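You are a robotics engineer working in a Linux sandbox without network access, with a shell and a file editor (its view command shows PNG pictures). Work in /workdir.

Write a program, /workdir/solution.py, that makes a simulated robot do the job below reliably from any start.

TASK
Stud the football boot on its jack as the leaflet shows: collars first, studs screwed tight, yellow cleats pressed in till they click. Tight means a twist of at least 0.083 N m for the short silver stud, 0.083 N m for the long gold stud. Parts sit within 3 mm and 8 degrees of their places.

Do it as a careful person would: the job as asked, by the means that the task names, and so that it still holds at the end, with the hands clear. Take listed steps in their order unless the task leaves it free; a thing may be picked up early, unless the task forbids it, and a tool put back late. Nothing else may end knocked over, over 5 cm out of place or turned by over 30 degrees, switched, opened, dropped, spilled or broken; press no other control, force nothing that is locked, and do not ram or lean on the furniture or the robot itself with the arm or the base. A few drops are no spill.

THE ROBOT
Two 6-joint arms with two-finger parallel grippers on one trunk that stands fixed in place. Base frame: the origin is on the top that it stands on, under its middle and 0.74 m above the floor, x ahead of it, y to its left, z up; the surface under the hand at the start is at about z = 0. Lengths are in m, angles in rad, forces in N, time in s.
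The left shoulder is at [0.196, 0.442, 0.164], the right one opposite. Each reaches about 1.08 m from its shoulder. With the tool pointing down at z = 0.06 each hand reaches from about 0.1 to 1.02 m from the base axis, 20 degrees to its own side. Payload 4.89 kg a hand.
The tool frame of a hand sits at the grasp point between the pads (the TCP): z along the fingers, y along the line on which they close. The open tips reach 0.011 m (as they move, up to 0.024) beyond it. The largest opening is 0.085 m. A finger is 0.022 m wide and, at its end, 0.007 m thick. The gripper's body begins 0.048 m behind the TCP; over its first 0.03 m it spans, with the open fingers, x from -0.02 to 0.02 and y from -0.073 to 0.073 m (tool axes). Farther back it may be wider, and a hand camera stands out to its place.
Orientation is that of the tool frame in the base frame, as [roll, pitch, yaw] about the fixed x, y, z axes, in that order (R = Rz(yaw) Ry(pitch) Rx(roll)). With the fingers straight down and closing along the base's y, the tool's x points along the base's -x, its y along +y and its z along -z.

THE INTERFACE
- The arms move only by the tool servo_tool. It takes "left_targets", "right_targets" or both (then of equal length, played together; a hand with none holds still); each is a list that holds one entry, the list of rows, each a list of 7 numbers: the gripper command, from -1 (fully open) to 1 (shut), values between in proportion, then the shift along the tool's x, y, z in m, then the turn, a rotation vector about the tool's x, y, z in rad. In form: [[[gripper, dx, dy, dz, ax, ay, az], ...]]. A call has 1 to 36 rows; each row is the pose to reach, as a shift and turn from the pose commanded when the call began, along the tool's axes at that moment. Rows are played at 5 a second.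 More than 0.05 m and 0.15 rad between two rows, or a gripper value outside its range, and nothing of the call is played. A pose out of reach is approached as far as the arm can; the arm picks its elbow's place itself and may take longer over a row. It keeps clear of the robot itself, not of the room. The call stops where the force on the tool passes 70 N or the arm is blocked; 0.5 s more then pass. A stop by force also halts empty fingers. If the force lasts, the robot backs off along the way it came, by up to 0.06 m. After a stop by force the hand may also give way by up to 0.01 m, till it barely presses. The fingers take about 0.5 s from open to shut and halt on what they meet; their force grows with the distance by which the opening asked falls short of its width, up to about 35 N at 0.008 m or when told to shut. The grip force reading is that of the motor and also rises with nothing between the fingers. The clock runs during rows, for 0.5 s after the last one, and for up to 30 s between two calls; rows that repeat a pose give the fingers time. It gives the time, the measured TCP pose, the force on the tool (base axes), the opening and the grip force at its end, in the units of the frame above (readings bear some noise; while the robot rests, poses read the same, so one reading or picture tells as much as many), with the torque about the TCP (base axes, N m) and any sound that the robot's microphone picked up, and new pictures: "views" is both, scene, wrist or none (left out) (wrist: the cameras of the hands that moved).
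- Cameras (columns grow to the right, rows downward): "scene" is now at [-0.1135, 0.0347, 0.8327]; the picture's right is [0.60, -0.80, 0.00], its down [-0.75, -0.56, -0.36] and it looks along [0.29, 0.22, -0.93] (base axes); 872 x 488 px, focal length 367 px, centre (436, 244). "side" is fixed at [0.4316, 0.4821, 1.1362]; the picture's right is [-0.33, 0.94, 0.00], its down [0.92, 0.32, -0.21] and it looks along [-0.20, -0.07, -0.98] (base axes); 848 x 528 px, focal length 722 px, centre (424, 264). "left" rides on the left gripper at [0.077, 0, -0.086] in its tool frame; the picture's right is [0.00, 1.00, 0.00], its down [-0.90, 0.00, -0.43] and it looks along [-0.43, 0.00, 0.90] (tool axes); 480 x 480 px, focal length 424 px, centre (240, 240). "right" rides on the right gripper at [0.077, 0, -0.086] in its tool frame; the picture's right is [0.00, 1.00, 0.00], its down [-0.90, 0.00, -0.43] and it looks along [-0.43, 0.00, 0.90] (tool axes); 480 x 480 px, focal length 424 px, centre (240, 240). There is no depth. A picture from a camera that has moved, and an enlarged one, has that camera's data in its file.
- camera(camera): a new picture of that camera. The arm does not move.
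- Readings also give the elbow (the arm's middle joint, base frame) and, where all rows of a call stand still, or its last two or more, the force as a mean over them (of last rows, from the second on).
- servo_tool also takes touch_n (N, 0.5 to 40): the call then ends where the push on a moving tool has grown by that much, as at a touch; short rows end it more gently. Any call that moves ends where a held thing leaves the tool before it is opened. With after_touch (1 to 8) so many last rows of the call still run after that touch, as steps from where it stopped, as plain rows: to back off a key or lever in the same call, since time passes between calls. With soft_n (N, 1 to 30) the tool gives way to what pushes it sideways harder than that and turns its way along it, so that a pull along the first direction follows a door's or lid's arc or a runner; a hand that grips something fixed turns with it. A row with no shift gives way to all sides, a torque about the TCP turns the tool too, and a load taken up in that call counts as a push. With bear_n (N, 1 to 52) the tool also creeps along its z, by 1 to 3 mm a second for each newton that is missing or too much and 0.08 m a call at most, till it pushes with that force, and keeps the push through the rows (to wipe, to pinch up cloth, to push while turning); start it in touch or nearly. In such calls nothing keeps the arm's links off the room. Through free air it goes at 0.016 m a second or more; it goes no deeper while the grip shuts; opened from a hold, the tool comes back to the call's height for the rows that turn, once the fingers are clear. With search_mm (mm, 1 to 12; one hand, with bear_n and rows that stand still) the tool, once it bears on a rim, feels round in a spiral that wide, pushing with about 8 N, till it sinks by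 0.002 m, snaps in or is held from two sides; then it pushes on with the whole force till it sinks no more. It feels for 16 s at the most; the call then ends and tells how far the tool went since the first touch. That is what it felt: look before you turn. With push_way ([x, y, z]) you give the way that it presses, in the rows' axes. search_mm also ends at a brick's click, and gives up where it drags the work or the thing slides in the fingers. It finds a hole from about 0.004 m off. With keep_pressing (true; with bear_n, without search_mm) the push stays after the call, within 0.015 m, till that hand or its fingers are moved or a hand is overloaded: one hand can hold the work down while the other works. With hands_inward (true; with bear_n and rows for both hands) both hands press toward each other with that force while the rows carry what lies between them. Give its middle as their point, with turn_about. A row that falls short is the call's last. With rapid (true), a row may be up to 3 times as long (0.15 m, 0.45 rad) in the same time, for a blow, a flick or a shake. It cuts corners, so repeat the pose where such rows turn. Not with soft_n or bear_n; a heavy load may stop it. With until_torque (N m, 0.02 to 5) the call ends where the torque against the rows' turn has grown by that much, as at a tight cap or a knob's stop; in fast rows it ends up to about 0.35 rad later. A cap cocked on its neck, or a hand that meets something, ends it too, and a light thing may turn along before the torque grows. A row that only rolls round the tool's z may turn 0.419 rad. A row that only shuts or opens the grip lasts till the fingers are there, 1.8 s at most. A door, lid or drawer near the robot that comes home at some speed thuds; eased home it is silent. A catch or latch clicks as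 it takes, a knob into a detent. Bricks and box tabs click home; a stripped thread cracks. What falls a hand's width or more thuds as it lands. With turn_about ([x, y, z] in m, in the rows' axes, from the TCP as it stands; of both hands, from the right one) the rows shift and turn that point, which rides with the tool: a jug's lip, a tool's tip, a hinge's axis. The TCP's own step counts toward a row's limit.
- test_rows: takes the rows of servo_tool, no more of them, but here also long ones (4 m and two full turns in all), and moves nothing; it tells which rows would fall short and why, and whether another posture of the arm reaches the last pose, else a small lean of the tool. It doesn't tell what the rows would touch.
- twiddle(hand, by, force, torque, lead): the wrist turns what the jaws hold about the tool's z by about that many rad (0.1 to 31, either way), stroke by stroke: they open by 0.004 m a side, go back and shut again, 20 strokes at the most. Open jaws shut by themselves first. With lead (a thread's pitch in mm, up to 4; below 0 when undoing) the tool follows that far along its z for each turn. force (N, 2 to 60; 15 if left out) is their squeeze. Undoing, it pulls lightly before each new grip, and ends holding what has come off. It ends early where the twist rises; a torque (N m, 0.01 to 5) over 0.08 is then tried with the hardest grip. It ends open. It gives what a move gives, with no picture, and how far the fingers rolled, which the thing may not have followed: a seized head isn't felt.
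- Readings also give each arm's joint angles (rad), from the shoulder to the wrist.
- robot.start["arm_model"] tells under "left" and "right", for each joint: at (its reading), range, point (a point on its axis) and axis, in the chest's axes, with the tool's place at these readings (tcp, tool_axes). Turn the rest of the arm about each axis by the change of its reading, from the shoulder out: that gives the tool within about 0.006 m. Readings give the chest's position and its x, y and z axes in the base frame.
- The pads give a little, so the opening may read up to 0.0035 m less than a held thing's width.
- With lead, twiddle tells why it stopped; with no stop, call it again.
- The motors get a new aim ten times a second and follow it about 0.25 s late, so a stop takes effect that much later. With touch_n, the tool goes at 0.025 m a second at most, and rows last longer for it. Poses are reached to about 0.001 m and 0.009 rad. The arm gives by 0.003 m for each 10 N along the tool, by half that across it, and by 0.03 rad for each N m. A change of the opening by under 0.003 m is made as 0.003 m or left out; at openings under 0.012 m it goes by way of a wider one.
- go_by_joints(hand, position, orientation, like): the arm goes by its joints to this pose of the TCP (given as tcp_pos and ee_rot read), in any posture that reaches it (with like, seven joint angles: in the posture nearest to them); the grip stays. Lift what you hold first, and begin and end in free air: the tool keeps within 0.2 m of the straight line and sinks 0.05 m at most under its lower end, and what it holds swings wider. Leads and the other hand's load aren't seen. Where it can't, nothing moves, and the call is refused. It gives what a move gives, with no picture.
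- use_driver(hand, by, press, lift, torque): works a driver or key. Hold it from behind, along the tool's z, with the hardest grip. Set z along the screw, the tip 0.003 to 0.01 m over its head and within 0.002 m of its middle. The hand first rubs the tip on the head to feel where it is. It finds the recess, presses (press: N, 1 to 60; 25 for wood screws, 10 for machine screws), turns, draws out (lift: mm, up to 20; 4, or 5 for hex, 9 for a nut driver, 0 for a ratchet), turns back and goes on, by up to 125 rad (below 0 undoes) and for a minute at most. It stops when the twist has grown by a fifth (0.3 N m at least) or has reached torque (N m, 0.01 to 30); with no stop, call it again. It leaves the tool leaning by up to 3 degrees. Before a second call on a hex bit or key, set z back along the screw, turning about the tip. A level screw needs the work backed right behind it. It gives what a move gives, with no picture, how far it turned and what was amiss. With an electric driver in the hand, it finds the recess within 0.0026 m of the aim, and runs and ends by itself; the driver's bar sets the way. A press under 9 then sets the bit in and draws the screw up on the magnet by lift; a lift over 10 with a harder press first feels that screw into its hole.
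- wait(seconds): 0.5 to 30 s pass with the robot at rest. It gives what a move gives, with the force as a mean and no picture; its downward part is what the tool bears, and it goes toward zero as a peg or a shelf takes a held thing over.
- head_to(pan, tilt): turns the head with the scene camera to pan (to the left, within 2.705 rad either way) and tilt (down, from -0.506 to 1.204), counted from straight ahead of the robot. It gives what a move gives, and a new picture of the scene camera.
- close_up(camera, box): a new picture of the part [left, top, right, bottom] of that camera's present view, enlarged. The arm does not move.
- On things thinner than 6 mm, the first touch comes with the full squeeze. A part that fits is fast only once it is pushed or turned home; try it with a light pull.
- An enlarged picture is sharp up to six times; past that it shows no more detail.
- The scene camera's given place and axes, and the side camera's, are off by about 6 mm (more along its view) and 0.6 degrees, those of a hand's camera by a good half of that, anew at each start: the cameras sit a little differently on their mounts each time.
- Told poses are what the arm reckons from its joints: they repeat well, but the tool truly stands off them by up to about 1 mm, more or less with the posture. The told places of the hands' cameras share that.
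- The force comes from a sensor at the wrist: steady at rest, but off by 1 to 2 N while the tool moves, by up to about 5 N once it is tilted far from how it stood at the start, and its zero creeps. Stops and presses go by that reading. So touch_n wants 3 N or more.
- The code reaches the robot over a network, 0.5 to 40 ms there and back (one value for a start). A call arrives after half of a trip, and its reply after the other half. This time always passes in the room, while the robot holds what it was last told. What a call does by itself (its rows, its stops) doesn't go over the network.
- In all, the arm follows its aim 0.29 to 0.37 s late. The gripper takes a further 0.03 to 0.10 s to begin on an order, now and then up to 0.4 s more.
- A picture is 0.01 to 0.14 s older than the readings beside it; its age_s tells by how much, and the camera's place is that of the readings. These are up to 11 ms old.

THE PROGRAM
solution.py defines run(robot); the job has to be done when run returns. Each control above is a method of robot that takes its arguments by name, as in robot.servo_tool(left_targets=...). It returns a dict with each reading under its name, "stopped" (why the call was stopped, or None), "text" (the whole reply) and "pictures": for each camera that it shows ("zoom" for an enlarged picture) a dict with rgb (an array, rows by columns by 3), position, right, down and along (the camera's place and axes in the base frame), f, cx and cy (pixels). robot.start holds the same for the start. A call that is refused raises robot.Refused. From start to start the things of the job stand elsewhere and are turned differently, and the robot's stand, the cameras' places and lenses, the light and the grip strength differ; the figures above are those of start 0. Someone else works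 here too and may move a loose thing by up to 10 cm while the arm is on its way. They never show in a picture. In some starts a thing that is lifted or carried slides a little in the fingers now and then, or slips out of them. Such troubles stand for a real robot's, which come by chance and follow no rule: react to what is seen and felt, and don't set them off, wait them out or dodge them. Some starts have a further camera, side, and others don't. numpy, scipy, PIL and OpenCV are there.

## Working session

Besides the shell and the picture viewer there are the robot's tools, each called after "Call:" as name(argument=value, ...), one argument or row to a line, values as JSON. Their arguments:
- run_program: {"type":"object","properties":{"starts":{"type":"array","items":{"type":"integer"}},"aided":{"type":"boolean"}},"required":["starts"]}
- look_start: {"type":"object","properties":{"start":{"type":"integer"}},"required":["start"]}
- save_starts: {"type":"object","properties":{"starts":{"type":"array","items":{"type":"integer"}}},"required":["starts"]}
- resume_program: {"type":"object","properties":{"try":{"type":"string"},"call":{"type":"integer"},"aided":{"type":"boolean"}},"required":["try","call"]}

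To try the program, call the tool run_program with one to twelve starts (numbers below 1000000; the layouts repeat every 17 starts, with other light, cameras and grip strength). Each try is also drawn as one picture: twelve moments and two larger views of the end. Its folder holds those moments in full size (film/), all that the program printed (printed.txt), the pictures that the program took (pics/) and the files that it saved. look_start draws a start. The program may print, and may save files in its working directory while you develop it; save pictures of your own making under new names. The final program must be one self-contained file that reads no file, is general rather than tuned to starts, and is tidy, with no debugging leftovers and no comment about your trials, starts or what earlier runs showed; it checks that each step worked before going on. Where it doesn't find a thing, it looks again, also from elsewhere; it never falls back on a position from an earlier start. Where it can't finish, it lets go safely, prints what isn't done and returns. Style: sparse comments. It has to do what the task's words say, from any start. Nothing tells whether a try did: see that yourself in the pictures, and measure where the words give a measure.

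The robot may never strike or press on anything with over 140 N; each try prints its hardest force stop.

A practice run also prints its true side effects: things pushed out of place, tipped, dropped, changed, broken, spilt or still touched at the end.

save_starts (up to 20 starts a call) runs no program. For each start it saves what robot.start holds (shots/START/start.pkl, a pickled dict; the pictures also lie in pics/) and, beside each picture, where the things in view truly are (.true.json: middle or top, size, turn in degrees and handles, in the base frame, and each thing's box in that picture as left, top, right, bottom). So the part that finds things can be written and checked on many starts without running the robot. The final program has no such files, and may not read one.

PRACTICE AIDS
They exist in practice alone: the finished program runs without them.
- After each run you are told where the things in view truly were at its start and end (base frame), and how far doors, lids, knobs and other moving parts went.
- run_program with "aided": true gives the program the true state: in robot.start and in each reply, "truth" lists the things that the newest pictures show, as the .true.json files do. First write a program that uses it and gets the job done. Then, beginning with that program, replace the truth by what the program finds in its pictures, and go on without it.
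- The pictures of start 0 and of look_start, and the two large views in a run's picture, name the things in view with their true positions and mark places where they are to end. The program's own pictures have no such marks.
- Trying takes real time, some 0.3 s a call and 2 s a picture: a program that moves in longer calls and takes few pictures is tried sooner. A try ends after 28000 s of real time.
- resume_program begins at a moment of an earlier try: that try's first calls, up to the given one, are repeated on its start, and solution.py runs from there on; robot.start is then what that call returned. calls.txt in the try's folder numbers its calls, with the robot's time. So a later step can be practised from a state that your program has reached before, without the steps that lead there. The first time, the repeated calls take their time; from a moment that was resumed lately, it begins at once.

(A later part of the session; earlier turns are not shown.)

```bash
cd /workdir && cat lib/i_plans.py lib/j_moves.py lib/h_bench.py
```

```text
# ------------------------------------------------------------------ grasps

CLEAR, MARGIN, PLAY, STANDOFF = 1.3 * MM, 2.5 * MM, 8 * MM, 45 * MM
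TILTS = np.arange(-50, 66, 5) * DEG
Goal = namedtuple('Goal', 'T floor seat cost', defaults=[0])
Plan = namedtuple('Plan', 'cost hand T grasp width')


def holds(part, floor, jaw, goal, tilts, offsets=(0,), core=None):
    """Tool poses in the part's frame, with the pads on its core and above the top both here and at its goal."""
    kind, span, found = part.kind, part.kind.shape.corners @ jaw, []
    if core is None:
        core = kind.core if part.T[2, 2] > -0.5 else kind.core.max() - kind.core
    centre, half, sideways = core.mean() * Z, np.ptp(core) / 2, (np.ptp(span) + PLAY) / 2 + 7 * MM
    centre = centre + jaw * ((span.min() + span.max()) / 2 - centre @ jaw)
    depth, slide = (a.ravel() * MM for a in np.meshgrid(np.arange(0, 9, 0.25), np.arange(-10, 10.1, 0.5)))
    x, tipping = unit(np.cross(goal.T[2, :3], jaw) + 1e-9), part.T[2, :3] @ goal.T[2, :3] < 0.7
    drop = 1.5 * MM if not tipping else max(0.7 * kind.depth, 5 * MM) if goal.seat else 7 * MM
    for tilt in tilts:
        R = np.c_[x, jaw, np.cross(x, jaw)] @ turn(tilt * Y)
        if R[:, 2] @ part.T[2, :3] > -0.4 or tipping and goal.seat and tilt > 0.55:
            continue
        tips = centre + depth[:, None] * R[:, 2] + slide[:, None] * R[:, 0]
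        here, there = (tips @ T[2, :3] + T[2, 3] - level - CLEAR - abs(T[2, :3] @ R[:, :2]) @ (11 * MM, sideways)
                       for T, level in ((part.T, floor), goal[:2]))
        cover = np.minimum(depth - half * abs(R[2, 2]), 11 * MM - abs(slide) - half * abs(R[2, 0]))
        cost = (2 * np.exp(-cover / (3 * MM)) + 0.2 * np.exp(-here.clip(0) / MM) + (there.clip(None, 0) / drop) ** 2
                + 30 * abs(slide) + 2 * tilt ** 2 * (not tipping))
        cost[(here < 0) | (there < -drop) | (cover < MM)] = np.inf
        for offset in offsets:
            best = (cost + 1000 * (abs(offset) - np.sign(offset) * slide).clip(0)).argmin()
            if cost[best] < np.inf:
                found.append((cost[best], pose(tips[best] - tip_of(np.ptp(span)) * R[:, 2], R)))
    return found


def way_costs(name, tools, opening, blocks, margin=MARGIN):
    """How awkward it is to come in to each tool pose and to leave it; infinite where there is no room."""
    balls = gripper_balls(opening)
    balls[PAD_BALLS:, 3] += margin
    costs = np.where(joint_room(joints(name, tools)) > 0, 3 * (tools[:, 1, 3] * MIRROR[name][1] - 0.15).clip(0), np.inf)
    for up, out, weight in ((0, 0, 1), (0, STANDOFF, 0.2), (RISE, STANDOFF, 0.2), (0, 0.02, 0.1), (RISE, 0, 0.1)):
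        left = np.flatnonzero(costs < np.inf)
        if left.size:
            poses = tools[left]
            poses[:, :3, 3] += up * Z - out * poses[:, :3, 2]
            least, crowding = arm_room(name, poses, balls, blocks)
            costs[left] += np.where(least > 0.7 * MM, weight * crowding, np.inf)
    return costs


def view_costs(tools, point, blocks):
    """A cost for each tool pose at whose approach the camera can't see the point."""
    eyes = np.array([(back(T, STANDOFF) @ MOUNT)[:3, 3] for T in tools])
    return 2.0 * np.any([block.hides(eyes, point) for block in blocks if block.high[2] > point[2] + 0.02], 0)


def release_pose(goal, grasp, opening):
    """The tool's pose for a goal, raised as far as the fingertips need, and by how much."""
    tool = goal.T @ grasp
    lowest = (apply(tool, gripper_balls(opening)[:PAD_BALLS, :3])[:, 2]).min()
    lift = max(goal.floor + CLEAR - lowest, 0)
    return shifted(tool, lift * Z), lift


def any_ways(part):
    """Ever rougher ways to take a part that is only to be moved: with the pads' edge, askew, in a narrow gap."""
    start, edges = np.arctan2(part.T[1, 2], part.T[0, 2]), np.array([-8.5, -5, 5, 8.5]) * MM
    square, askew = ([part.T[:3, :3].T @ turn((start + yaw * DEG) * Z) @ turn(lean * DEG * Y)[:, 0]
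                      for yaw in range(0, 360, step) for lean in (0, -10, 10)] for step in (90, 15))
    pads = ({}, dict(offsets=edges), dict(offsets=[0, *edges], core=np.array([2, 3]) * MM))
    ways = [{}, *[dict(jaws=jaws, **pad) for jaws in (square, askew) for pad in pads]]
    return ways + [dict(way, margin=margin) for margin in (0.5 * MM, -1.5 * MM) for way in ways[-3:]]


def probes(tool):
    """The pose, and poses beside it, first those toward and away from the camera."""
    across = unit(tool[:3, 1] * [1, 1, 0])
    steps = ((0, 0), (1, 0), (-1, 0), (0, 1), (0, -1), (2, 0), (-2, 0),
             (1, 1), (-1, -1), (1, -1), (-1, 1), (3, 0), (-3, 0))
    return [shifted(tool, 1.3 * MM * (u * np.cross(Z, across) + v * across)) for u, v in steps]


# ------------------------------------------------------ moving and looking

SWEEPS = np.array([0.42, 0.16, -0.1, -0.36])


class Worker:
    """Both hands, and what they know of the bench."""

    def __init__(self, robot):
        self.hands, self.bench = [Hand(robot, name) for name in ('right', 'left')], None
        self.lost, self.stuck, self.shunned, self.trying = [], [], [], None
        self.troubles = self.vain_searches = self.relays = 0
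        self.chance = np.random.default_rng(0)

    def other(self, hand):
        return self.hands[hand is self.hands[0]]

    def blocks(self, hand, *without):
        """What a hand has to keep clear of, with the other one parked."""
        if self.bench:
            known = self.bench.blocks(hand.part, *without)
        else:
            balls = arm_balls(hand.name, joints(hand.name, [hand.aim]), hand.balls())[0]
            wall = max(0.62, (balls[:, 0] + balls[:, 3]).max() + MM) / MM
            known = [*TRUNK, Block(box((100, 900), (-900, 900), (0, 270))),
                     Block(box((wall, 999), (-900, 900), (0, 1500)))]
        return [TABLE, *known, *PARKED[self.other(hand).name]]

    def reach(self, hand, T, blocks):
        def way(A, B):
            return route(hand.name, A, B, hand.balls(), blocks)

        if poses := way(hand.aim, T):
            return hand.move(poses)
        for via in (PARK[hand.name], *[pose((0.36, T[1, 3], 0.4), down(yaw)) for yaw in (0, 1.5, -1.5, 3)]):
            if arm_room(hand.name, [via], hand.balls(), blocks)[0] > 0.02 and (
                    last := way(via, T)) and (first := way(hand.aim, via)):
                return hand.move(first + last)
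        raise Trouble('no free way')

    def park(self, hand):
        other = self.other(hand)
        if gap(hand.aim, PARK[hand.name])[0] > 0.01:
            self.reach(hand, PARK[hand.name], self.blocks(hand) + idle_blocks(other.name, other.aim))

    def travel(self, hand, T, opening=None):
        self.park(self.other(hand))
        if opening is not None and abs(opening - hand.opening) > MM:
            hand.grip(opening)
        self.reach(hand, T, self.blocks(hand))

    def effort(self, hand, tools, haste=1.0):
        """A cost for each tool pose, for the way to it and for being like one that went wrong before."""
        distance, angle = gap(hand.aim, np.array(tools))
        failures = [gap(T, np.array(tools)) for name, T in self.shunned if name == hand.name]
        return haste * (0.6 * distance + 0.12 * angle) + sum(2.0 * (d < 0.03) * (a < 0.3) for d, a in failures)

    def wide(self, hand):
        view, other = hand.look(), self.other(hand)
        view.screens += [*arm_blocks(hand.name, hand.aim), *arm_blocks(other.name, other.aim), *TRUNK]
        return view

    def sweep(self, ys, xs=(0.2, 0.39), neighbours=2):
        """Pictures from high over these strips of the bench, each with its neighbours from a step aside."""
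        views = []
        for k, y in enumerate(ys):
            hand = self.hands[int(y > 0)]
            for x in xs[::(-1) ** k]:
                R = down(0, (22 if x < 0.3 else 7) * DEG)
                T = pose(np.array([x, y, 0.58]) - R @ MOUNT[:3, 3], R)
                self.travel(hand, T, OPEN)
                if hand.mount is MOUNT:
                    hand.calibrate()
                views.append(self.wide(hand))
                for step in (np.sign(0.3 - x) * X, -np.sign(y) * Y)[:neighbours]:
                    hand.go(shifted(T, 0.06 * step))
                    views.append(self.wide(hand))
        return views

    def survey(self):
        """Finds the fixtures and whatever else stands on the bench, and gives the pictures."""
        self.park(self.hands[0])
        self.park(self.hands[1])
        views = self.sweep(SWEEPS + self.chance.uniform(-0.06, 0.06) * bool(self.troubles))
        fits = [find_fixture(views[::3], *shapes) for shapes in FIXTURES]
        note('fixtures', *[float(q) for q, _ in fits])
        if min(quality for quality, _ in fits) < (0.5 if self.troubles else 0.6):
            self.troubles += 5
            raise Trouble('the holder, the tray or the boot was not found')
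        bench = Bench(*[T for _, T in fits])
        ys = [T[1, 3] for _, T in fits]
        if min(ys) - 0.24 < min(SWEEPS):
            views += self.sweep([min(ys) - 0.3])
        clouds = [relief(views[i], views[i + 1:i + 3]) for i in range(0, len(views), 3)]
        bench.others, bench.skirts = other_things(clouds, [*TRUNK, *bench.fixtures])
        bench.others += [fence(min(ys) - 0.42, -1), fence(max(ys) + 0.42, 1)]
        self.bench = bench
        return [view for i, view in enumerate(views) if i % 3 != 1]

    def overlook(self, point, distance=0.26, slant=0):
        """Brings a camera to where it has a clear view of a point, at about this slant, and gives its hand."""
        options, rim = [], point + ring(0.012, 0.003, 6)
        screens = [b for b in self.bench.screens() if b.high[2] > point[2] + 0.02]
        for hand in self.hands:
            poses = [hand.aim]
            for yaw, tilt, far in itertools.product(range(-135, 181, 45), (25, 8, -10, 45, 60), (0, 0.14)):
                R = down(yaw * DEG, tilt * DEG)
                poses.append(pose(point - R @ (MOUNT[:3, 3] + (distance + far) * MOUNT[:3, 2]), R))
            for T in itertools.compress(poses, arm_room(hand.name, poses, hand.balls(), self.blocks(hand))[0] > 0.02):
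                camera = T @ MOUNT
                ray = point - camera[:3, 3]
                u, v, depth = ray @ camera[:3, :3]
                if 0.7 < depth / distance < 1.7 and abs(u) < 0.4 * depth and -0.4 < v / depth < 0.02 and T[0, 3] > 0.03:
                    hidden = np.any([b.hides(rim, camera[:3, 3]) for b in screens], 0).mean()
                    cost = 4 * hidden + norm(ray[:2] / ray[2] - slant) ** 2 + 2 * depth + 0.1 * (T is not hand.aim)
                    options.append((cost + self.effort(hand, [T])[0], hand, T))
        if not options:
            raise Trouble('a place is out of sight')
        _, hand, T = min(options, key=lambda option: option[0])
        if T is not hand.aim:
            self.travel(hand, T)
        return hand

    def inspect(self, spot):
        again = any(norm(blank - spot) < 0.01 for blank in self.bench.blanks)
        hand = self.overlook(spot, slant=0.45 * self.chance.choice(ring(1, 0))[:2] if again else 0)
        view = hand.zoom(spot, 0.035)
        view.screens += self.bench.screens()
        part = self.bench.identify(view, spot)
        if part and part.kind in self.bench.missing():
            self.bench.add(part)
            note('found', part.kind.name[:7], part.middle() / MM, 'lean', np.arccos(part.T[2, 2].clip(-1, 1)) / DEG, bool(part.seat))
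        else:
            self.bench.blanks.append(spot)

    def hunt(self, views, most):
        """Inspects the likeliest spots in these pictures till no part is missing."""
        bench = self.bench
        spots = bench.spots(views)
        for _ in range(most):
            here = self.hands[0].aim if gap(self.hands[0].aim, PARK['right'])[0] > 0.01 else self.hands[1].aim
            spots = [(s, p, kinds) for s, p, kinds in spots if set(kinds) & set(bench.missing())
                     and all(norm((part.middle() - p)[:2]) > 0.01 for part in bench.parts)]
            if not spots:
                break
            spot = max(spots, key=lambda s: min(s[0], 1.1) * 0.7 ** sum(norm(b - s[1]) < 0.01 for b in bench.blanks)
                       / (1 + norm((s[1] - here[:3, 3])[:2])))[1]
            spots = [s for s in spots if norm(s[1] - spot) > 0.008]
            try:
                self.inspect(spot)
            except Trouble:
                bench.blanks.append(spot)


# ------------------------------------------------------------------- bench

HOLE = Outline([ring(2.8, 0)], 0.4)
SLOT = Outline([oblong(13, 5, 0)], 0.4)
BORE = Outline([ring(2.65, INSERT_TOP - SOLE)], 0.4)


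class Seat:
    """A place for a part, and the mark that shows where it is."""

    def __init__(self, fixture, point, kinds, mark, below=None):
        self.T, self.kinds, self.mark, self.below = fixture @ pose(np.array(point) * MM), kinds, mark, below
        self.yaws = np.arange(0, 360, 180 if CLEAT in kinds else 15) * DEG
        self.fast, self.turned, self.play = False, 0.0, (5 if below else 2.5) * MM

    def poses(self):
        return rolled(self.T, self.yaws)


class Bench:
    """What is known of the things on the bench."""

    def __init__(self, holder, tray, boot):
        self.holder, self.tray, self.boot = holder, tray, boot
        self.parts, self.others, self.skirts, self.blanks = [], [], [], []
        plate, pegs, last = holder_blocks(holder), tray_blocks(tray), boot_blocks(boot)
        self.fixtures, self.upper = [*plate, *pegs, *last], last[:4]
        self.tops = [*plate, pegs[0], *pegs[1::2], last[-2], *self.upper]
        self.inserts = [Block(drum(4.6, 0, 4.1) + np.array(p) * MM, boot) for p in FRONT + HEEL]
        self.stands = ([Seat(holder, p, (SILVER, GOLD), HOLE) for p in HOLES]
                       + [Seat(holder, p, (CLEAT,), SLOT) for p in HOLDER_SLOTS])
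        collars = [Seat(boot, p, (COLLAR,), BORE) for p in FRONT + HEEL]
        studs = [Seat(boot, p + 7 * Z, (SILVER if p in FRONT else GOLD,), BORE, below)
                 for p, below in zip(FRONT + HEEL, collars)]
        self.seats = collars + studs + [Seat(boot, p, (CLEAT,), SLOT) for p in SOLE_SLOTS]

    def screens(self, *without):
        return [*TRUNK, *self.fixtures, *self.inserts, *self.others,
                *[part.block() for part in self.parts if part not in without]]

    def blocks(self, *without):
        return self.screens(*without) + self.skirts

    def add(self, part):
        self.parts.append(part)
        rest = [skirt.points[norm((skirt.points - part.middle())[:, :2], axis=1) > 0.02] for skirt in self.skirts]
        self.skirts = [Heap(points, 2 * MM) for points in rest if len(points) > 8]

    def below(self, points):
        """The points let down on the top under each."""
        levels = np.zeros(points.shape[:-1])
        for top in self.tops:
            z, near = top.high[2], ((points > top.low) & (points < top.high))[..., :2].all(-1)
            over = np.array(near & (points[..., 2] > z - 0.02))
            over[over] = top.distance(points[over] * [1, 1, 0] + (z - MM) * Z) < 0
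            levels = np.where(over, np.maximum(levels, z), levels)
        return points * [1, 1, 0] + levels[..., None] * Z

    def free_points(self, part):
        """Points on and round the holder where a part can be laid."""
        grid = np.r_[-0.2, -0.15, -0.065:0.07:0.043, 0.15, 0.2]
        points = self.below(apply(self.holder, np.array([(x, y, 0.02) for x in grid for y in grid])))
        balls = np.c_[points + 0.03 * Z, np.full(len(points), 0.026)][:, None].repeat(PAD_BALLS + 1, 1)
        free = (room(self.blocks(part), balls)[0] > 0) & (points[:, 0] > 0.12) & (points[:, 2] < 0.02)
        return [p for p in points[free] if all(norm(seat.T[:3, 3] - p) > 0.015 for seat in self.stands)]

    def on(self, seat):
        return next((part for part in self.parts if part.seat is seat), None)

    def vacant(self, seat, without=None):
        return all(part is without or part.seat is not None and part.seat is not seat
                   or norm(part.middle() - seat.T[:3, 3]) > 0.022 for part in self.parts)

    def missing(self):
        return [kind for kind in KINDS if sum(part.kind is kind for part in self.parts) < kind.count]

    def spots(self, views):
        """Places that may hold a part, as (likelihood, point, kinds)."""
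        found = []
        sole = np.r_[np.min([b.low for b in self.upper], 0), np.max([b.high for b in self.upper], 0)]
        for grid, screens in ((ground(*BENCH, 1.25 * MM, 0.02), self.others + self.upper),
                              (ground(sole[[0, 3]], sole[[1, 4]], 1.25 * MM, SOLE * MM), [])):
            grid = np.float32(self.below(grid) + 6 * MM * Z)
            signs = mosaic(views, grid, part_signs, screens)
            for part in self.parts:
                signs *= (norm((grid - part.middle())[..., :2], axis=-1, keepdims=True) / 0.014).clip(0, 1) ** 2
            for sign, kinds, usual in zip(signs.transpose(2, 0, 1), ((SILVER, GOLD), (GOLD, CLEAT), (COLLAR,)),
                                          (0.08, 0.15, 0.3)):
                peaks = (sign == ndimage.maximum_filter(sign, 11)) & (sign > 0.2 * usual)
                points, likelihood = grid[peaks].astype(float), sign[peaks] / usual
                for skirt in self.skirts:
                    likelihood[skirt.distance(points) < 0] *= 0.6
                if kinds[0] is not COLLAR:
                    likelihood *= np.where(points[:, 2] > 0.01, 0.55, 1)
                    likelihood /= np.maximum(norm(points - self.holder[:3, 3], axis=1) / 0.35, 1) ** 2
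                found += [(s, p, kinds) for s, p in zip(likelihood, points) if screens or p[2] > 0.1]
        return found

    def identify(self, view, spot):
        """The part, not yet known, that a picture shows at a spot, if any."""
        fits, near = [], view.around(spot, 0.035, 0.3 * MM)
        for kind in KINDS:
            seats = [seat for seat in self.stands + self.seats
                     if kind in seat.kinds and kind is not COLLAR and norm(seat.T[:3, 3] - spot) < 0.02]
            laid = [kind.laid(R, self.below(spot)) for R in kind.rests]
            guesses = [(laid, None)] + [([T for T in laid if abs(T[2, 2]) < 0.5], None)] * (kind in STUDS)
            guesses += [([shifted(T, 3 * MM * Z * bool(seat.below)) for T in seat.poses()[:4]], seat) for seat in seats]
            for poses, seat in guesses:
                part = sight(kind, poses, view, 0.002 if seat else 0.011, seat, 0.77)
                aside = min([norm((s.T - part.T)[:2, 3]) / s.play for s in seats if part.T[2, 2] > 0.99] or [np.inf])
                afloat = not seat and aside < 1
                beneath = self.on(seat.below) if seat and seat.below else None
                known = any(norm((other.middle() - part.middle()) * [1, 1, 0.3]) < 6 * MM
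                            for other in self.parts if other is not beneath)
                if afloat or known or not part.shows(view):
                    continue
                if kind not in STUDS or aside < 3 or part.like_stud(view):
                    fits.append((evidence(kind.shape, part.T, near) * (1.2 if aside < 1 else 1), part))
        if not fits:
            return None
        part = max(fits, key=lambda fit: fit[0])[1]
        if part.seat is None:
            self.settle(part, view)
            axis = apply(part.T, np.outer((-0.7 * part.kind.depth, 0, 8 * MM), Z))
            if part.kind is not COLLAR and any(block.distance(axis).min() < -MM for block in self.fixtures):
                return None
        return part

    def settle(self, part, view):
        """Moves a loose part along the line of sight to the top that it rests on."""
        kind, near, fits = part.kind, view.around(part.middle(), 0.024, 0.3 * MM), []
        lowest = apply(part.T, kind.shape.corners)[:, 2].min()
        for level in {0, *[round(top.high[2], 4) for top in self.tops]}:
            rise = (level - lowest) * (abs(level - lowest) > 1.5 * MM)
            T = shifted(part.T, view.on_level(view.project(part.middle()), part.middle()[2] + rise) - part.middle())
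            if abs(self.below(apply(T, kind.middle) + ring(2 * MM, 0, 6))[:, 2].max() - level) < MM:
                T = refine([(kind.shape, near)], T, [MM, MM, 0, 0, 0, 0]) if rise else T
                fits.append((match(kind.shape, T, near), T))
        part.T = max(fits or [(0, part.T)], key=lambda fit: fit[0])[1]

    def floor(self, part):
        """The level that the fingertips have to stay above at a part."""
        lowest = part.T[2, 3] if part.seat else apply(part.T, part.kind.shape.corners)[:, 2].min()
        return max(lowest, self.below(part.middle())[2])
```

```bash
cd /workdir && ls runs/050_start142/film; ls runs/050_start141/pics | grep png | tr '\n' ' '; cat mont.py; cat rp.py; ls runs/050_start142/pics | grep png | sort -n | tail -30 | tr '\n' ' '
```

```text
00_0s.png
01_52s.png
02_128s.png
03_218s.png
04_349s.png
05_569s.png
06_784s.png
07_1019s.png
08_1258s.png
09_1551s.png
10_1906s.png
11_2258s.png
000_left.png 000_right.png 000_scene.png 000_side.png 006_zoom.png 009_zoom.png 010_zoom.png 011_left.png 013_left.png 015_left.png 018_left.png 020_left.png 022_left.png 024_left.png 027_left.png 029_left.png 031_left.png 033_left.png 036_left.png 041_zoom.png 043_zoom.png 044_zoom.png 045_right.png 048_right.png 050_right.png 052_right.png 054_right.png 057_right.png 059_right.png 061_right.png 064_right.png 066_right.png 068_right.png 070_right.png 073_zoom.png 075_zoom.png 078_zoom.png 081_zoom.png 084_zoom.png 086_zoom.png 091_zoom.png 094_zoom.png 096_zoom.png 097_zoom.png 099_zoom.png 102_zoom.png 104_zoom.png 107_zoom.png 109_zoom.png 113_zoom.png 115_zoom.png 118_zoom.png 122_zoom.png 134_zoom.png 137_zoom.png 145_zoom.png 146_left.png 147_zoom.png 148_zoom.png 151_zoom.png 153_zoom.png 154_zoom.png 158_left.png 160_left.png 162_left.png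 164_left.png 166_left.png 168_left.png 172_right.png 174_right.png 176_zoom.png 177_zoom.png 180_zoom.png 182_zoom.png 186_zoom.png 187_zoom.png 188_zoom.png 190_zoom.png 194_zoom.png 196_zoom.png 198_zoom.png 201_zoom.png 203_zoom.png 207_zoom.png 209_zoom.png 211_zoom.png 213_right.png 218_zoom.png 220_zoom.png 222_zoom.png 225_left.png 227_zoom.png 229_zoom.png 231_zoom.png 233_left.png 236_zoom.png 238_zoom.png 240_zoom.png 242_left.png 244_zoom.png 247_zoom.png 248_zoom.png 249_left.png 251_zoom.png 253_zoom.png 255_zoom.png 258_left.png 260_zoom.png 266_zoom.png 268_zoom.png 272_left.png 274_zoom.png 277_zoom.png 279_zoom.png 280_left.png 282_zoom.png 284_zoom.png 286_zoom.png 289_zoom.png 301_zoom.png 306_zoom.png 310_zoom.png 314_zoom.png 320_zoom.png 331_zoom.png 333_zoom.png 340_zoom.png 351_zoom.png 355_zoom.png 369_zoom.png 373_zoom.png 380_zoom.png 387_zoom.png 391_zoom.png 403_zoom.png 406_zoom.png 412_zoom.png 420_zoom.png 423_zoom.png 435_zoom.png 437_zoom.png 443_zoom.png 451_zoom.png 454_zoom.png 465_zoom.png 468_zoom.png 475_zoom.png 482_zoom.png 484_zoom.png 495_zoom.png 498_zoom.png 504_zoom.png import sys,cv2,numpy as np,os
def mont(files,out,cols,scale=1.0,label=True):
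    ims=[cv2.imread(f) for f in files]
    h=max(i.shape[0] for i in ims);w=max(i.shape[1] for i in ims)
    g=[]
    for f,i in zip(files,ims):
        c=np.zeros((h,w,3),np.uint8);c[:i.shape[0],:i.shape[1]]=i
        c=cv2.resize(c,None,fx=scale,fy=scale,interpolation=cv2.INTER_AREA)
        if label: cv2.putText(c,os.path.basename(f)[:-4],(4,14),0,0.45,(0,255,255),1)
        g.append(c)
    while len(g)%cols: g.append(np.zeros_like(g[0]))
    cv2.imwrite(out,np.vstack([np.hstack(g[k:k+cols]) for k in range(0,len(g),cols)]))
if __name__=='__main__':
    mont(sys.argv[4:],sys.argv[1],int(sys.argv[2]),float(sys.argv[3]))
# views from a run's own pictures folder
from off import *
import glob,json
def views(run):
    out=[]
    for f in sorted(glob.glob(f'/workdir/runs/{run}/pics/*.json')):
        if '.true' in f: continue
        j=json.load(open(f))
        if 'position' not in j: continue
        out.append((f.split('/')[-1][:-5],f[:-5]+'.png',j))
    return out
def load(png,j):
    R=np.c_[j['right'],j['down'],j['along']]; u,_,vt=np.linalg.svd(R)
    return View(np.ascontiguousarray(cv2.imread(png)[...,::-1]),pose(j['position'],u@vt),j['f'],(j['cx']-.5,j['cy']-.5))
def near(run,P,zoom=True,border=60):
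    for n,png,j in views(run):
        if (j['f']>600)==zoom and 'side' not in n and 'scene' not in n:
            R=np.c_[j['right'],j['down'],j['along']]; l=(np.array(P)-j['position'])@R
            uv=np.array([j['cx'],j['cy']])+j['f']*l[:2]/l[2]
            if l[2]>0 and (uv>border).all() and (uv<480-border).all(): yield n,load(png,j),uv
416_zoom.png 422_zoom.png 429_zoom.png 432_zoom.png 439_zoom.png 446_zoom.png 449_zoom.png 455_zoom.png 472_zoom.png 475_zoom.png 481_zoom.png 489_zoom.png 493_zoom.png 500_zoom.png 641_zoom.png 647_zoom.png 803_zoom.png 810_zoom.png 933_zoom.png 939_zoom.png 1094_zoom.png 1100_zoom.png 1227_zoom.png 1233_zoom.png 1378_zoom.png 1384_zoom.png 1391_zoom.png 1406_zoom.png 1413_zoom.png 1420_zoom.png 
```

```bash
cd /workdir && cat lib/f_hand.py lib/l_fit.py
```

```text
# ------------------------------------------------------------------- hands

OPEN, RISE = 0.085, 0.012
MOUNT = pose((0.077, 0, -0.086), turn(-0.4445 * Y) @ turn(90 * DEG * Z))
PARK = {'left': pose((0.36, 0.7, 0.52), down(0.5)), 'right': pose((0.36, -0.7, 0.52), down(-0.5))}
PARKED = {name: idle_blocks(name, T) for name, T in PARK.items()}


def pad_strips(inner, root, length):
    """The edges of the grey strips on the finger pads, as the hand's camera sees them."""
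    outer = inner + 5.08
    strip = np.array([(11, outer, root + 0.8 * length), (11, outer, root),
                      (11, inner, root), (11, inner, root + length)])
    return [strip, strip[::-1] * [1, -1, 1]]


def find_mount(pictures):
    """The camera's pose on the hand, from pictures of the two open fingers and of the shut ones."""
    left, right, closed = (View(v.rgb, MOUNT, v.f, v.centre) for v in pictures)
    backs = [[(7.5, y + 1.4, 17), (7.5, y - 1.4, 17)] for y in (-9.1, 9.1)]
    wide, shut, ends = (Outline(lines, 0.25, closed=False) for lines in (
        pad_strips(44.3, -26.3, 34), pad_strips(0.77, -13.3, 14) + 2 * backs, backs))
    sights, middle = [(wide, left), (wide, right)], shut.points.mean(0)
    small, fits = closed.around(middle, 0.026, 0.2 * MM), []
    found = search(shut, [pose(unit(middle - small.eye) * k * MM) for k in range(-16, 17, 2)], small, 65)[:3]
    for (_, T, shift), roll in itertools.product(found, (-0.015, 0, 0.015)):
        T = shifted(T, small.T[:3, :2] @ shift * small.depth(apply(T, middle)) / small.f) @ pose(R=turn(roll * Z))
        T = refine([(shut, closed)], T, [3 * MM] * 3 + [0] * 3, reaches=(6, 4))
        T = refine([*sights, (shut, closed)], T, [3 * MM] * 3 + [0.01] * 3, reaches=(20, 12, 8, 5))
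        T = refine(sights, T, [MM, MM, 0] + [0.005] * 3, reaches=(4, 3, 2))
        T = refine([(ends, closed)], T, [0, 0, 3 * MM, 0, 0, 0], reaches=(12, 6, 3))
        fits.append((min(match(shape, T, view) for shape, view in (*sights, (ends, closed))), inverse(T) @ MOUNT))
    return max(fits, key=lambda fit: fit[0])


class Hand:
    def __init__(self, robot, name):
        self.robot, self.name, self.reading = robot, name, robot.start
        self.aim, self.opening, self.mount = self.at(), OPEN, MOUNT
        self.part = self.hold = self.source = None

    def read(self, key):
        return np.array(self.reading[f'{self.name}_{key}'], float)

    def width(self):
        return float(self.read('gripper_width').clip(0, OPEN))

    def at(self):
        return pose(self.read('tcp_pos'), Rotation.from_euler('xyz', self.read('ee_rot')).as_matrix())

    def play(self, poses, openings=None, **options):
        """Plays poses as rows; tells whether the touch or torque asked for ended them."""
        steps = list(zip(poses, openings or [self.opening] * len(poses)))
        while steps:
            count = next((i for i, (T, _) in enumerate(steps[:36]) if gap(self.aim, T)[1] > 2.9), 36)
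            rows = [[1 - 2 * opening / OPEN, *D[:3, 3], *turn_of(D[:3, :3])]
                    for T, opening in steps[:count] for D in [inverse(self.aim) @ T]]
            try:
                self.reading = self.robot.servo_tool(**{f'{self.name}_targets': [np.array(rows).tolist()]}, **options)
            except self.robot.Refused as refusal:
                raise Trouble(str(refusal)) from refusal
            (self.aim, self.opening), steps = steps[:count][-1], steps[count:]
            stopped = self.reading['stopped']
            if 'out of reach' in self.reading['text'] or 'leant on' in self.reading['text']:
                stopped = 'the arm fell short or met something'
            if stopped:
                self.aim = self.at()
                if 'asked' not in stopped:
                    raise Trouble(stopped)
            if self.part and self.empty():
                raise Trouble('a part slipped out')
            if stopped:
                return True
        return False

    def miss(self):
        """How far the tool is from its aim, where 1 is as far as it may be at rest in free air."""
        return max(np.divide(gap(self.aim, self.at()), (1.6 * MM, 0.015)))

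    def move(self, poses):
        self.play([*poses, poses[-1]])
        if self.miss() > 1:
            self.play([self.aim] * 2)
        if (miss := self.miss()) > 1.2 and norm(self.read('ft_force')) < 12:
            self.aim = self.at()
            note('resync', miss)
        if miss > 3:
            raise Trouble('the arm was held up')

    def go(self, T, step=0.04):
        self.move(line(self.aim, T, step))

    def feel(self, T):
        """Goes slowly to a pose; tells whether something stopped it."""
        start, way = self.aim, (T - self.aim)[:3, 3]
        touched = self.play([*line(start, T, 4 * MM), T], touch_n=7)
        if touched:
            self.aim = between(start, T, (self.aim - start)[:3, 3] @ way / (way @ way))
        return touched

    def bear(self, T):
        """Aims at a pose that may lie beyond a stop, and gives the upward force on the hand."""
        self.play([*line(self.aim, T, 4 * MM), T, T])
        return self.read('mean force')[2]

    def push(self, force, level):
        """Goes down in small steps till the upward force is this much or the aim is at this level."""
        while self.aim[2, 3] > level and self.read('mean force')[2] < force and not self.clicked():
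            self.bear(shifted(self.aim, -1.7 * MM * Z))

    def clicked(self):
        return any(sound in str(self.reading.get('heard')) for sound in ('snap', 'click'))

    def tug(self, idle=np.inf):
        """Whether what the fingers hold resists a light pull; idle is the force read in free air."""
        rest = shifted(self.aim, (self.at() - self.aim)[2, 3] * Z)
        pulled = self.bear(shifted(rest, 3.5 * MM * Z))
        return min(self.bear(rest), idle) - pulled > 3

    def twist(self):
        """The torque about the vertical at rest, as a mean of some readings."""
        readings = []
        for _ in range(3):
            self.play([self.aim])
            readings.append(self.read('ft_torque')[2])
        return np.mean(readings)

    def grip(self, opening):
        self.play([self.aim] * 3, [opening] * 3)

    def roll(self, angle, **options):
        """Rolls the tool about its own axis; tells whether a torque stopped it."""
        angles = np.linspace(0, angle, int(abs(angle) / 0.4) + 2)
        stopped = self.play(rolled(self.aim, [*angles[1:], angle]), **options)
        if stopped:
            self.play([self.aim] * 4)
            self.aim = self.at()
        return stopped

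    def lift(self):
        self.go(shifted(self.aim, RISE * Z), 6 * MM)

    def clasp(self, width):
        self.play([self.aim] * 5, [width + 3 * MM] * 2 + [0] * 3)

    def empty(self):
        return self.width() < 3 * MM

    def look(self, box=None):
        """A picture of the hand's camera, or an enlarged part of it."""
        if box is None:
            reply = self.robot.camera(camera=self.name)
        else:
            reply = self.robot.close_up(camera=self.name, box=[float(b) for b in box])
        picture, T = next(iter(reply['pictures'].values())), self.at()
        return View(np.ascontiguousarray(picture['rgb']), T @ self.mount, picture['f'],
                    (picture['cx'] - 0.5, picture['cy'] - 0.5), finger_blocks(T, self.width()))

    def zoom(self, points, border):
        """An enlarged picture that shows these points with a border round them."""
        view, points = View(None, self.at() @ self.mount, 423.83, (240, 240)), np.atleast_2d(points)
        uv = view.project(points)
        half = np.clip(np.ptp(uv, axis=0).max() / 2 + border * view.f / view.depth(points).min(), 40, 240)
        middle = np.clip((uv.min(0) + uv.max(0)) / 2, half, 480 - half)
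        return self.look(np.rint([*(middle - half), *(middle + half)]))

    def calibrate(self):
        self.grip(0)
        closed = self.look((160, 265, 320, 425))
        self.grip(OPEN)
        quality, mount = find_mount([self.look((0, 275, 170, 445)), self.look((310, 275, 480, 445)), closed])
        if quality > 0.6:
            self.mount = mount

    def balls(self):
        """The gripper and what it holds, as balls in the tool frame."""
        balls = gripper_balls(self.width())
        if self.part is None:
            return balls
        corners = apply(self.hold, self.part.kind.shape.corners[::5])
        return np.vstack([balls, np.c_[corners, np.full(len(corners), 2 * MM)]])


# --------------------------------------------------------------- fastening

TIGHT = 0.083
FLAT, ACROSS, CORNERS = 60 * DEG, 13 * MM, 15 * MM
THREAD_TURN = 37


class Spanner:
    """A hand that holds a stud by its flats and turns it stroke by stroke."""

    def __init__(self, hand, goal, blocks):
        self.hand, self.seat, self.width = hand, goal.seat, hand.width()
        self.tool = pose(goal.T[:3, 3] + (tip_of(ACROSS) + 2.3 * MM) * Z, upright(hand.aim))
        rolls = np.arange(-360, 361, 5) * DEG
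        stuck = rolls[arm_room(hand.name, rolled(self.tool, rolls), gripper_balls(0.02), blocks)[0] < MM]
        self.low, self.high = stuck[stuck < 0].max() + 10 * DEG, stuck[stuck > 0].min() - 10 * DEG
        if self.high - self.low < FLAT + 0.7:
            raise Trouble('no room to turn a stud')
        self.angle, self.flats, self.planes = 0.0, 0.0, []
        self.mark_plane()

    def stroke(self, angle, **options):
        """Rolls forward and counts how far the stud followed; tells whether a torque stopped it."""
        stopped = self.hand.roll(angle, **options)
        T = self.hand.at()
        self.angle += (turn_of(self.tool[:3, :3].T @ T[:3, :3])[2] - self.angle + 0.3) % (2 * np.pi) - 0.3
        lag = FLAT / 2 - np.arccos(np.clip(self.hand.width() - self.width + ACROSS, ACROSS, CORNERS) / CORNERS)
        self.seat.turned += self.angle - lag - self.flats
        self.flats = self.angle - lag
        self.mark_plane()
        return stopped

    def mark_plane(self):
        """The stud's axis lies in the plane between the shut pads."""
        T = self.hand.at()
        self.planes.append([*T[:2, 1], T[:2, 1] @ (T - self.tool)[:2, 3]])

    def back_round(self):
        """Opens, and goes back to the first flats in reach, centred on the stud."""
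        planes = np.vstack([self.planes[-4:], 0.2 * X, 0.2 * Y])
        axis = shifted(self.tool, [*np.linalg.lstsq(planes[:, :2], planes[:, 2], rcond=None)[0], 0])
        self.flats = self.low + (self.flats - self.low) % FLAT
        self.hand.grip(CORNERS + 4.5 * MM)
        self.hand.roll(self.flats - self.angle)
        self.hand.go(rolled(axis, [self.flats])[0])
        self.angle = self.flats

    def run_down(self):
        """One long stroke; tells whether the twist rose."""
        self.back_round()
        self.hand.clasp(ACROSS)
        self.mark_plane()
        return self.stroke(self.high - self.angle, until_torque=0.06)

    def tighten(self):
        """Turns slowly till the pads ride up the corners; gives the most twist that the stud stood at rest."""
        self.back_round()
        zero, most = self.hand.twist(), 0.0
        self.hand.clasp(ACROSS)
        for _ in range(min(9, int((self.high - self.angle) / 0.1))):
            self.stroke(0.1)
            most = max(most, self.hand.twist() - zero)
            note('  tight', int(most * 1000), self.hand.width() / MM, self.seat.turned)
            if most > 1.6 * TIGHT or self.angle - self.flats > 0.1:
                break
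        return most


class Fitter(Carrier):
    def start_stud(self, hand, goals):
        """Sets the held stud in an insert and turns it till the thread has taken; gives its goal."""
        rolls, grasp = np.arange(-0.3, 2.3, 0.25), inverse(hand.hold)
        tools = [T for goal in goals for T in rolled(shifted(goal.T, 3 * MM * Z) @ grasp, rolls)]
        free = arm_room(hand.name, tools, gripper_balls(0.02), self.blocks(hand, *self.bench.parts))[0]
        free = free.reshape(len(goals), -1).min(1)
        goal, tool, _ = self.aim(hand, [goal._replace(cost=5 * (clear < MM)) for goal, clear in zip(goals, free)])
        tip = -hand.part.kind.depth * Z
        for T in probes(pose(apply(goal.T, tip) - upright(tool) @ apply(hand.hold, tip), upright(tool))):
            hand.go(shifted(T, RISE * Z), 0.02)
            idle = hand.bear(hand.aim)
            for _ in range(2):
                hand.push(idle + 3.5, T[2, 3])
                note('  set', (hand.at() - T)[:3, 3] / MM, hand.read('mean force')[2] - idle)
                hand.roll(0.6)
                hand.bear(hand.aim)
            if hand.tug(idle):
                goal.seat.turned = 1.2
                return goal
        raise Trouble('a stud does not take the thread')

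    def screw(self, hand, goal):
        """Screws a stud whose thread has taken down tight."""
        part, hand.part = hand.part, None
        part.T, part.seat = goal.T, goal.seat
        spanner, twists = Spanner(hand, goal, self.blocks(hand, *self.bench.parts)), []
        for _ in range(40):
            if twists or spanner.run_down():
                twist = spanner.tighten()
                twists += [twist] * int(twist > 0.6 * TIGHT)
            best = sum(sorted(twists)[-3:]) / 3
            if len(twists) > 5 or best > 1.35 * TIGHT or goal.seat.turned > 1.5 * THREAD_TURN:
                break
        note('screwed', np.array(twists) * 1000, goal.seat.turned, spanner.low / DEG, spanner.high / DEG)
        hand.grip(CORNERS + 4.5 * MM)
        hand.go(back(hand.aim, STANDOFF), 0.015)
        if best < TIGHT or goal.seat.turned < 0.85 * THREAD_TURN:
            raise Trouble('a stud does not go down tight')
        goal.seat.fast = True

    def press(self, hand, cleat):
        """Pushes a cleat that stands in its slot home with the shut fingertips."""
        top = pose(apply(cleat.T, (cleat.kind.shape.corners[:, 2].max() + tip_of(0)) * Z), upright(hand.aim))
        hand.grip(0)
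        hand.go(shifted(top, 5 * MM * Z), 0.02)
        hand.push(hand.bear(hand.aim) + 50, top[2, 3] - 0.025)
        cleat.seat.fast = hand.clicked()
        note('pressed', cleat.seat.fast, (hand.at() - top)[:3, 3] / MM, hand.read('mean force'))
        hand.go(back(top, STANDOFF), 0.015)
        if not cleat.seat.fast:
            raise Trouble('a cleat does not click')

    def fit(self, seats):
        """Fastens a stud or a cleat in one of these seats: one that stands there, or else one from the holder."""
        kind = seats[0].kinds[0]
        begun = [part for part in self.bench.parts if part.seat in seats]
        ways = dict(tilts=[0], jaws=kind.jaws[1::2])
        plans = [(self.plan(part, self.goals(seats, part), **ways), part)
                 for part in begun or self.bench.parts if part.kind is kind and part.seat and not part.seat.fast]
        part = min(plans, key=lambda plan: plan[0].cost if plan[0] else np.inf)[1]
        note('=== fit', kind.name, bool(begun))
        goals = self.goals(seats, part)
        hand = self.take(part, goals, **ways)
        if not hand:
            self.forget(part)
            raise Trouble(f'a {kind.name} is out of reach')
        if not (begun and hand.tug()):
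            hand.lift()
            if kind is CLEAT:
                self.press(hand, self.put(hand, goals))
            else:
                self.screw(hand, self.start_stud(hand, goals))
        elif kind is CLEAT:
            self.release(hand, hand.source).seat.fast = True
        else:
            self.screw(hand, hand.source._replace(T=hand.source.seat.T))
        self.trying = None
```

```bash
cd /workdir && P=runs/050_start141/pics; python3 mont.py my/m141a.png 5 0.55 $P/134_zoom.png $P/137_zoom.png $P/145_zoom.png $P/146_left.png $P/147_zoom.png $P/148_zoom.png $P/151_zoom.png $P/153_zoom.png $P/154_zoom.png $P/289_zoom.png $P/301_zoom.png $P/306_zoom.png $P/310_zoom.png $P/314_zoom.png $P/320_zoom.png;  python3 mont.py my/m141b.png 5 0.55 $P/{403,406,412,420,423,435,437,443,451,454,465,468,475,482,484,495,498,504}_zoom.png; python3 -c "
import cv2
i=cv2.imread('runs/050_start142/film/11_2258s.png');print(i.shape)
h,w=i.shape[:2]
c=i[int(h*.38):int(h*.52),int(w*.37):int(w*.52)]
cv2.imwrite('my/e142.png',cv2.resize(c,None,fx=900/c.shape[1],fy=900/c.shape[1],interpolation=cv2.INTER_CUBIC))"; cat runs/050_start141/calls.txt | awk '{print $1,$2,$4}' | grep -v servo | tr '\n' ';' | tail -c 2500
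```

```text
(400, 640, 3)
3 camera;23 24.5 camera;25 25.9 camera;27 28.0 camera;29 29.2 camera;31 30.6 camera;35 40.9 close_up;37 42.7 close_up;38 42.8 close_up;39 43.3 camera;41 44.5 camera;43 46.0 camera;45 48.0 camera;47 49.2 camera;49 50.7 camera;51 53.3 camera;53 54.6 camera;55 56.0 camera;57 58.0 camera;59 59.2 camera;61 60.7 camera;63 79.8 close_up;65 83.2 close_up;67 87.9 close_up;69 93.2 close_up;71 98.3 close_up;73 102.8 close_up;77 115.3 close_up;79 119.7 close_up;81 124.1 close_up;82 126.9 close_up;83 129.9 close_up;85 134.5 close_up;87 140.3 close_up;89 146.0 close_up;91 150.7 close_up;94 161.9 close_up;96 165.8 close_up;98 170.9 close_up;101 181.2 close_up;112 202.5 close_up;114 210.6 close_up;121 226.4 close_up;122 229.9 camera;123 231.1 close_up;124 233.4 close_up;126 237.3 close_up;128 241.3 close_up;129 243.7 close_up;132 252.3 camera;134 254.2 camera;136 256.2 camera;138 258.1 camera;140 260.3 camera;142 262.2 camera;145 270.3 camera;147 272.2 camera;149 278.1 close_up;150 281.0 close_up;152 285.4 close_up;154 291.2 close_up;157 296.8 close_up;158 299.1 close_up;159 301.4 close_up;161 308.0 close_up;164 320.8 close_up;166 325.2 close_up;168 332.0 close_up;170 336.1 close_up;172 342.1 close_up;175 354.7 close_up;177 358.7 close_up;179 365.1 close_up;181 372.3 camera;185 383.8 close_up;187 388.3 close_up;189 393.3 close_up;191 399.9 camera;193 403.4 close_up;195 407.8 close_up;197 412.8 close_up;199 418.8 camera;201 423.9 close_up;203 428.3 close_up;205 432.1 close_up;207 439.8 camera;209 443.2 close_up;211 447.8 close_up;212 450.1 close_up;213 452.9 camera;215 456.4 close_up;217 460.8 close_up;219 464.8 close_up;221 474.0 camera;223 478.5 close_up;228 499.2 close_up;230 504.6 close_up;234 520.3 camera;236 523.8 close_up;238 528.3 close_up;240 532.7 close_up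;241 534.6 camera;243 537.7 close_up;245 541.1 close_up;247 545.0 close_up;250 556.0 close_up;261 576.8 close_up;265 592.9 close_up;269 598.8 close_up;273 604.6 close_up;278 626.5 close_up;289 645.0 close_up;291 650.1 close_up;297 663.5 close_up;308 676.4 close_up;312 690.1 close_up;325 713.3 close_up;329 731.6 close_up;335 743.1 close_up;342 751.2 close_up;346 766.3 close_up;357 787.8 close_up;360 796.8 close_up;366 809.5 close_up;374 818.7 close_up;376 826.4 close_up;388 848.8 close_up;390 854.6 close_up;396 868.0 close_up;403 876.3 close_up;406 883.9 close_up;417 904.5 close_up;420 914.6 close_up;426 928.7 close_up;433 937.1 close_up;435 941.9 close_up;446 962.7 close_up;448 968.0 close_up;454 981.1 close_up;
```

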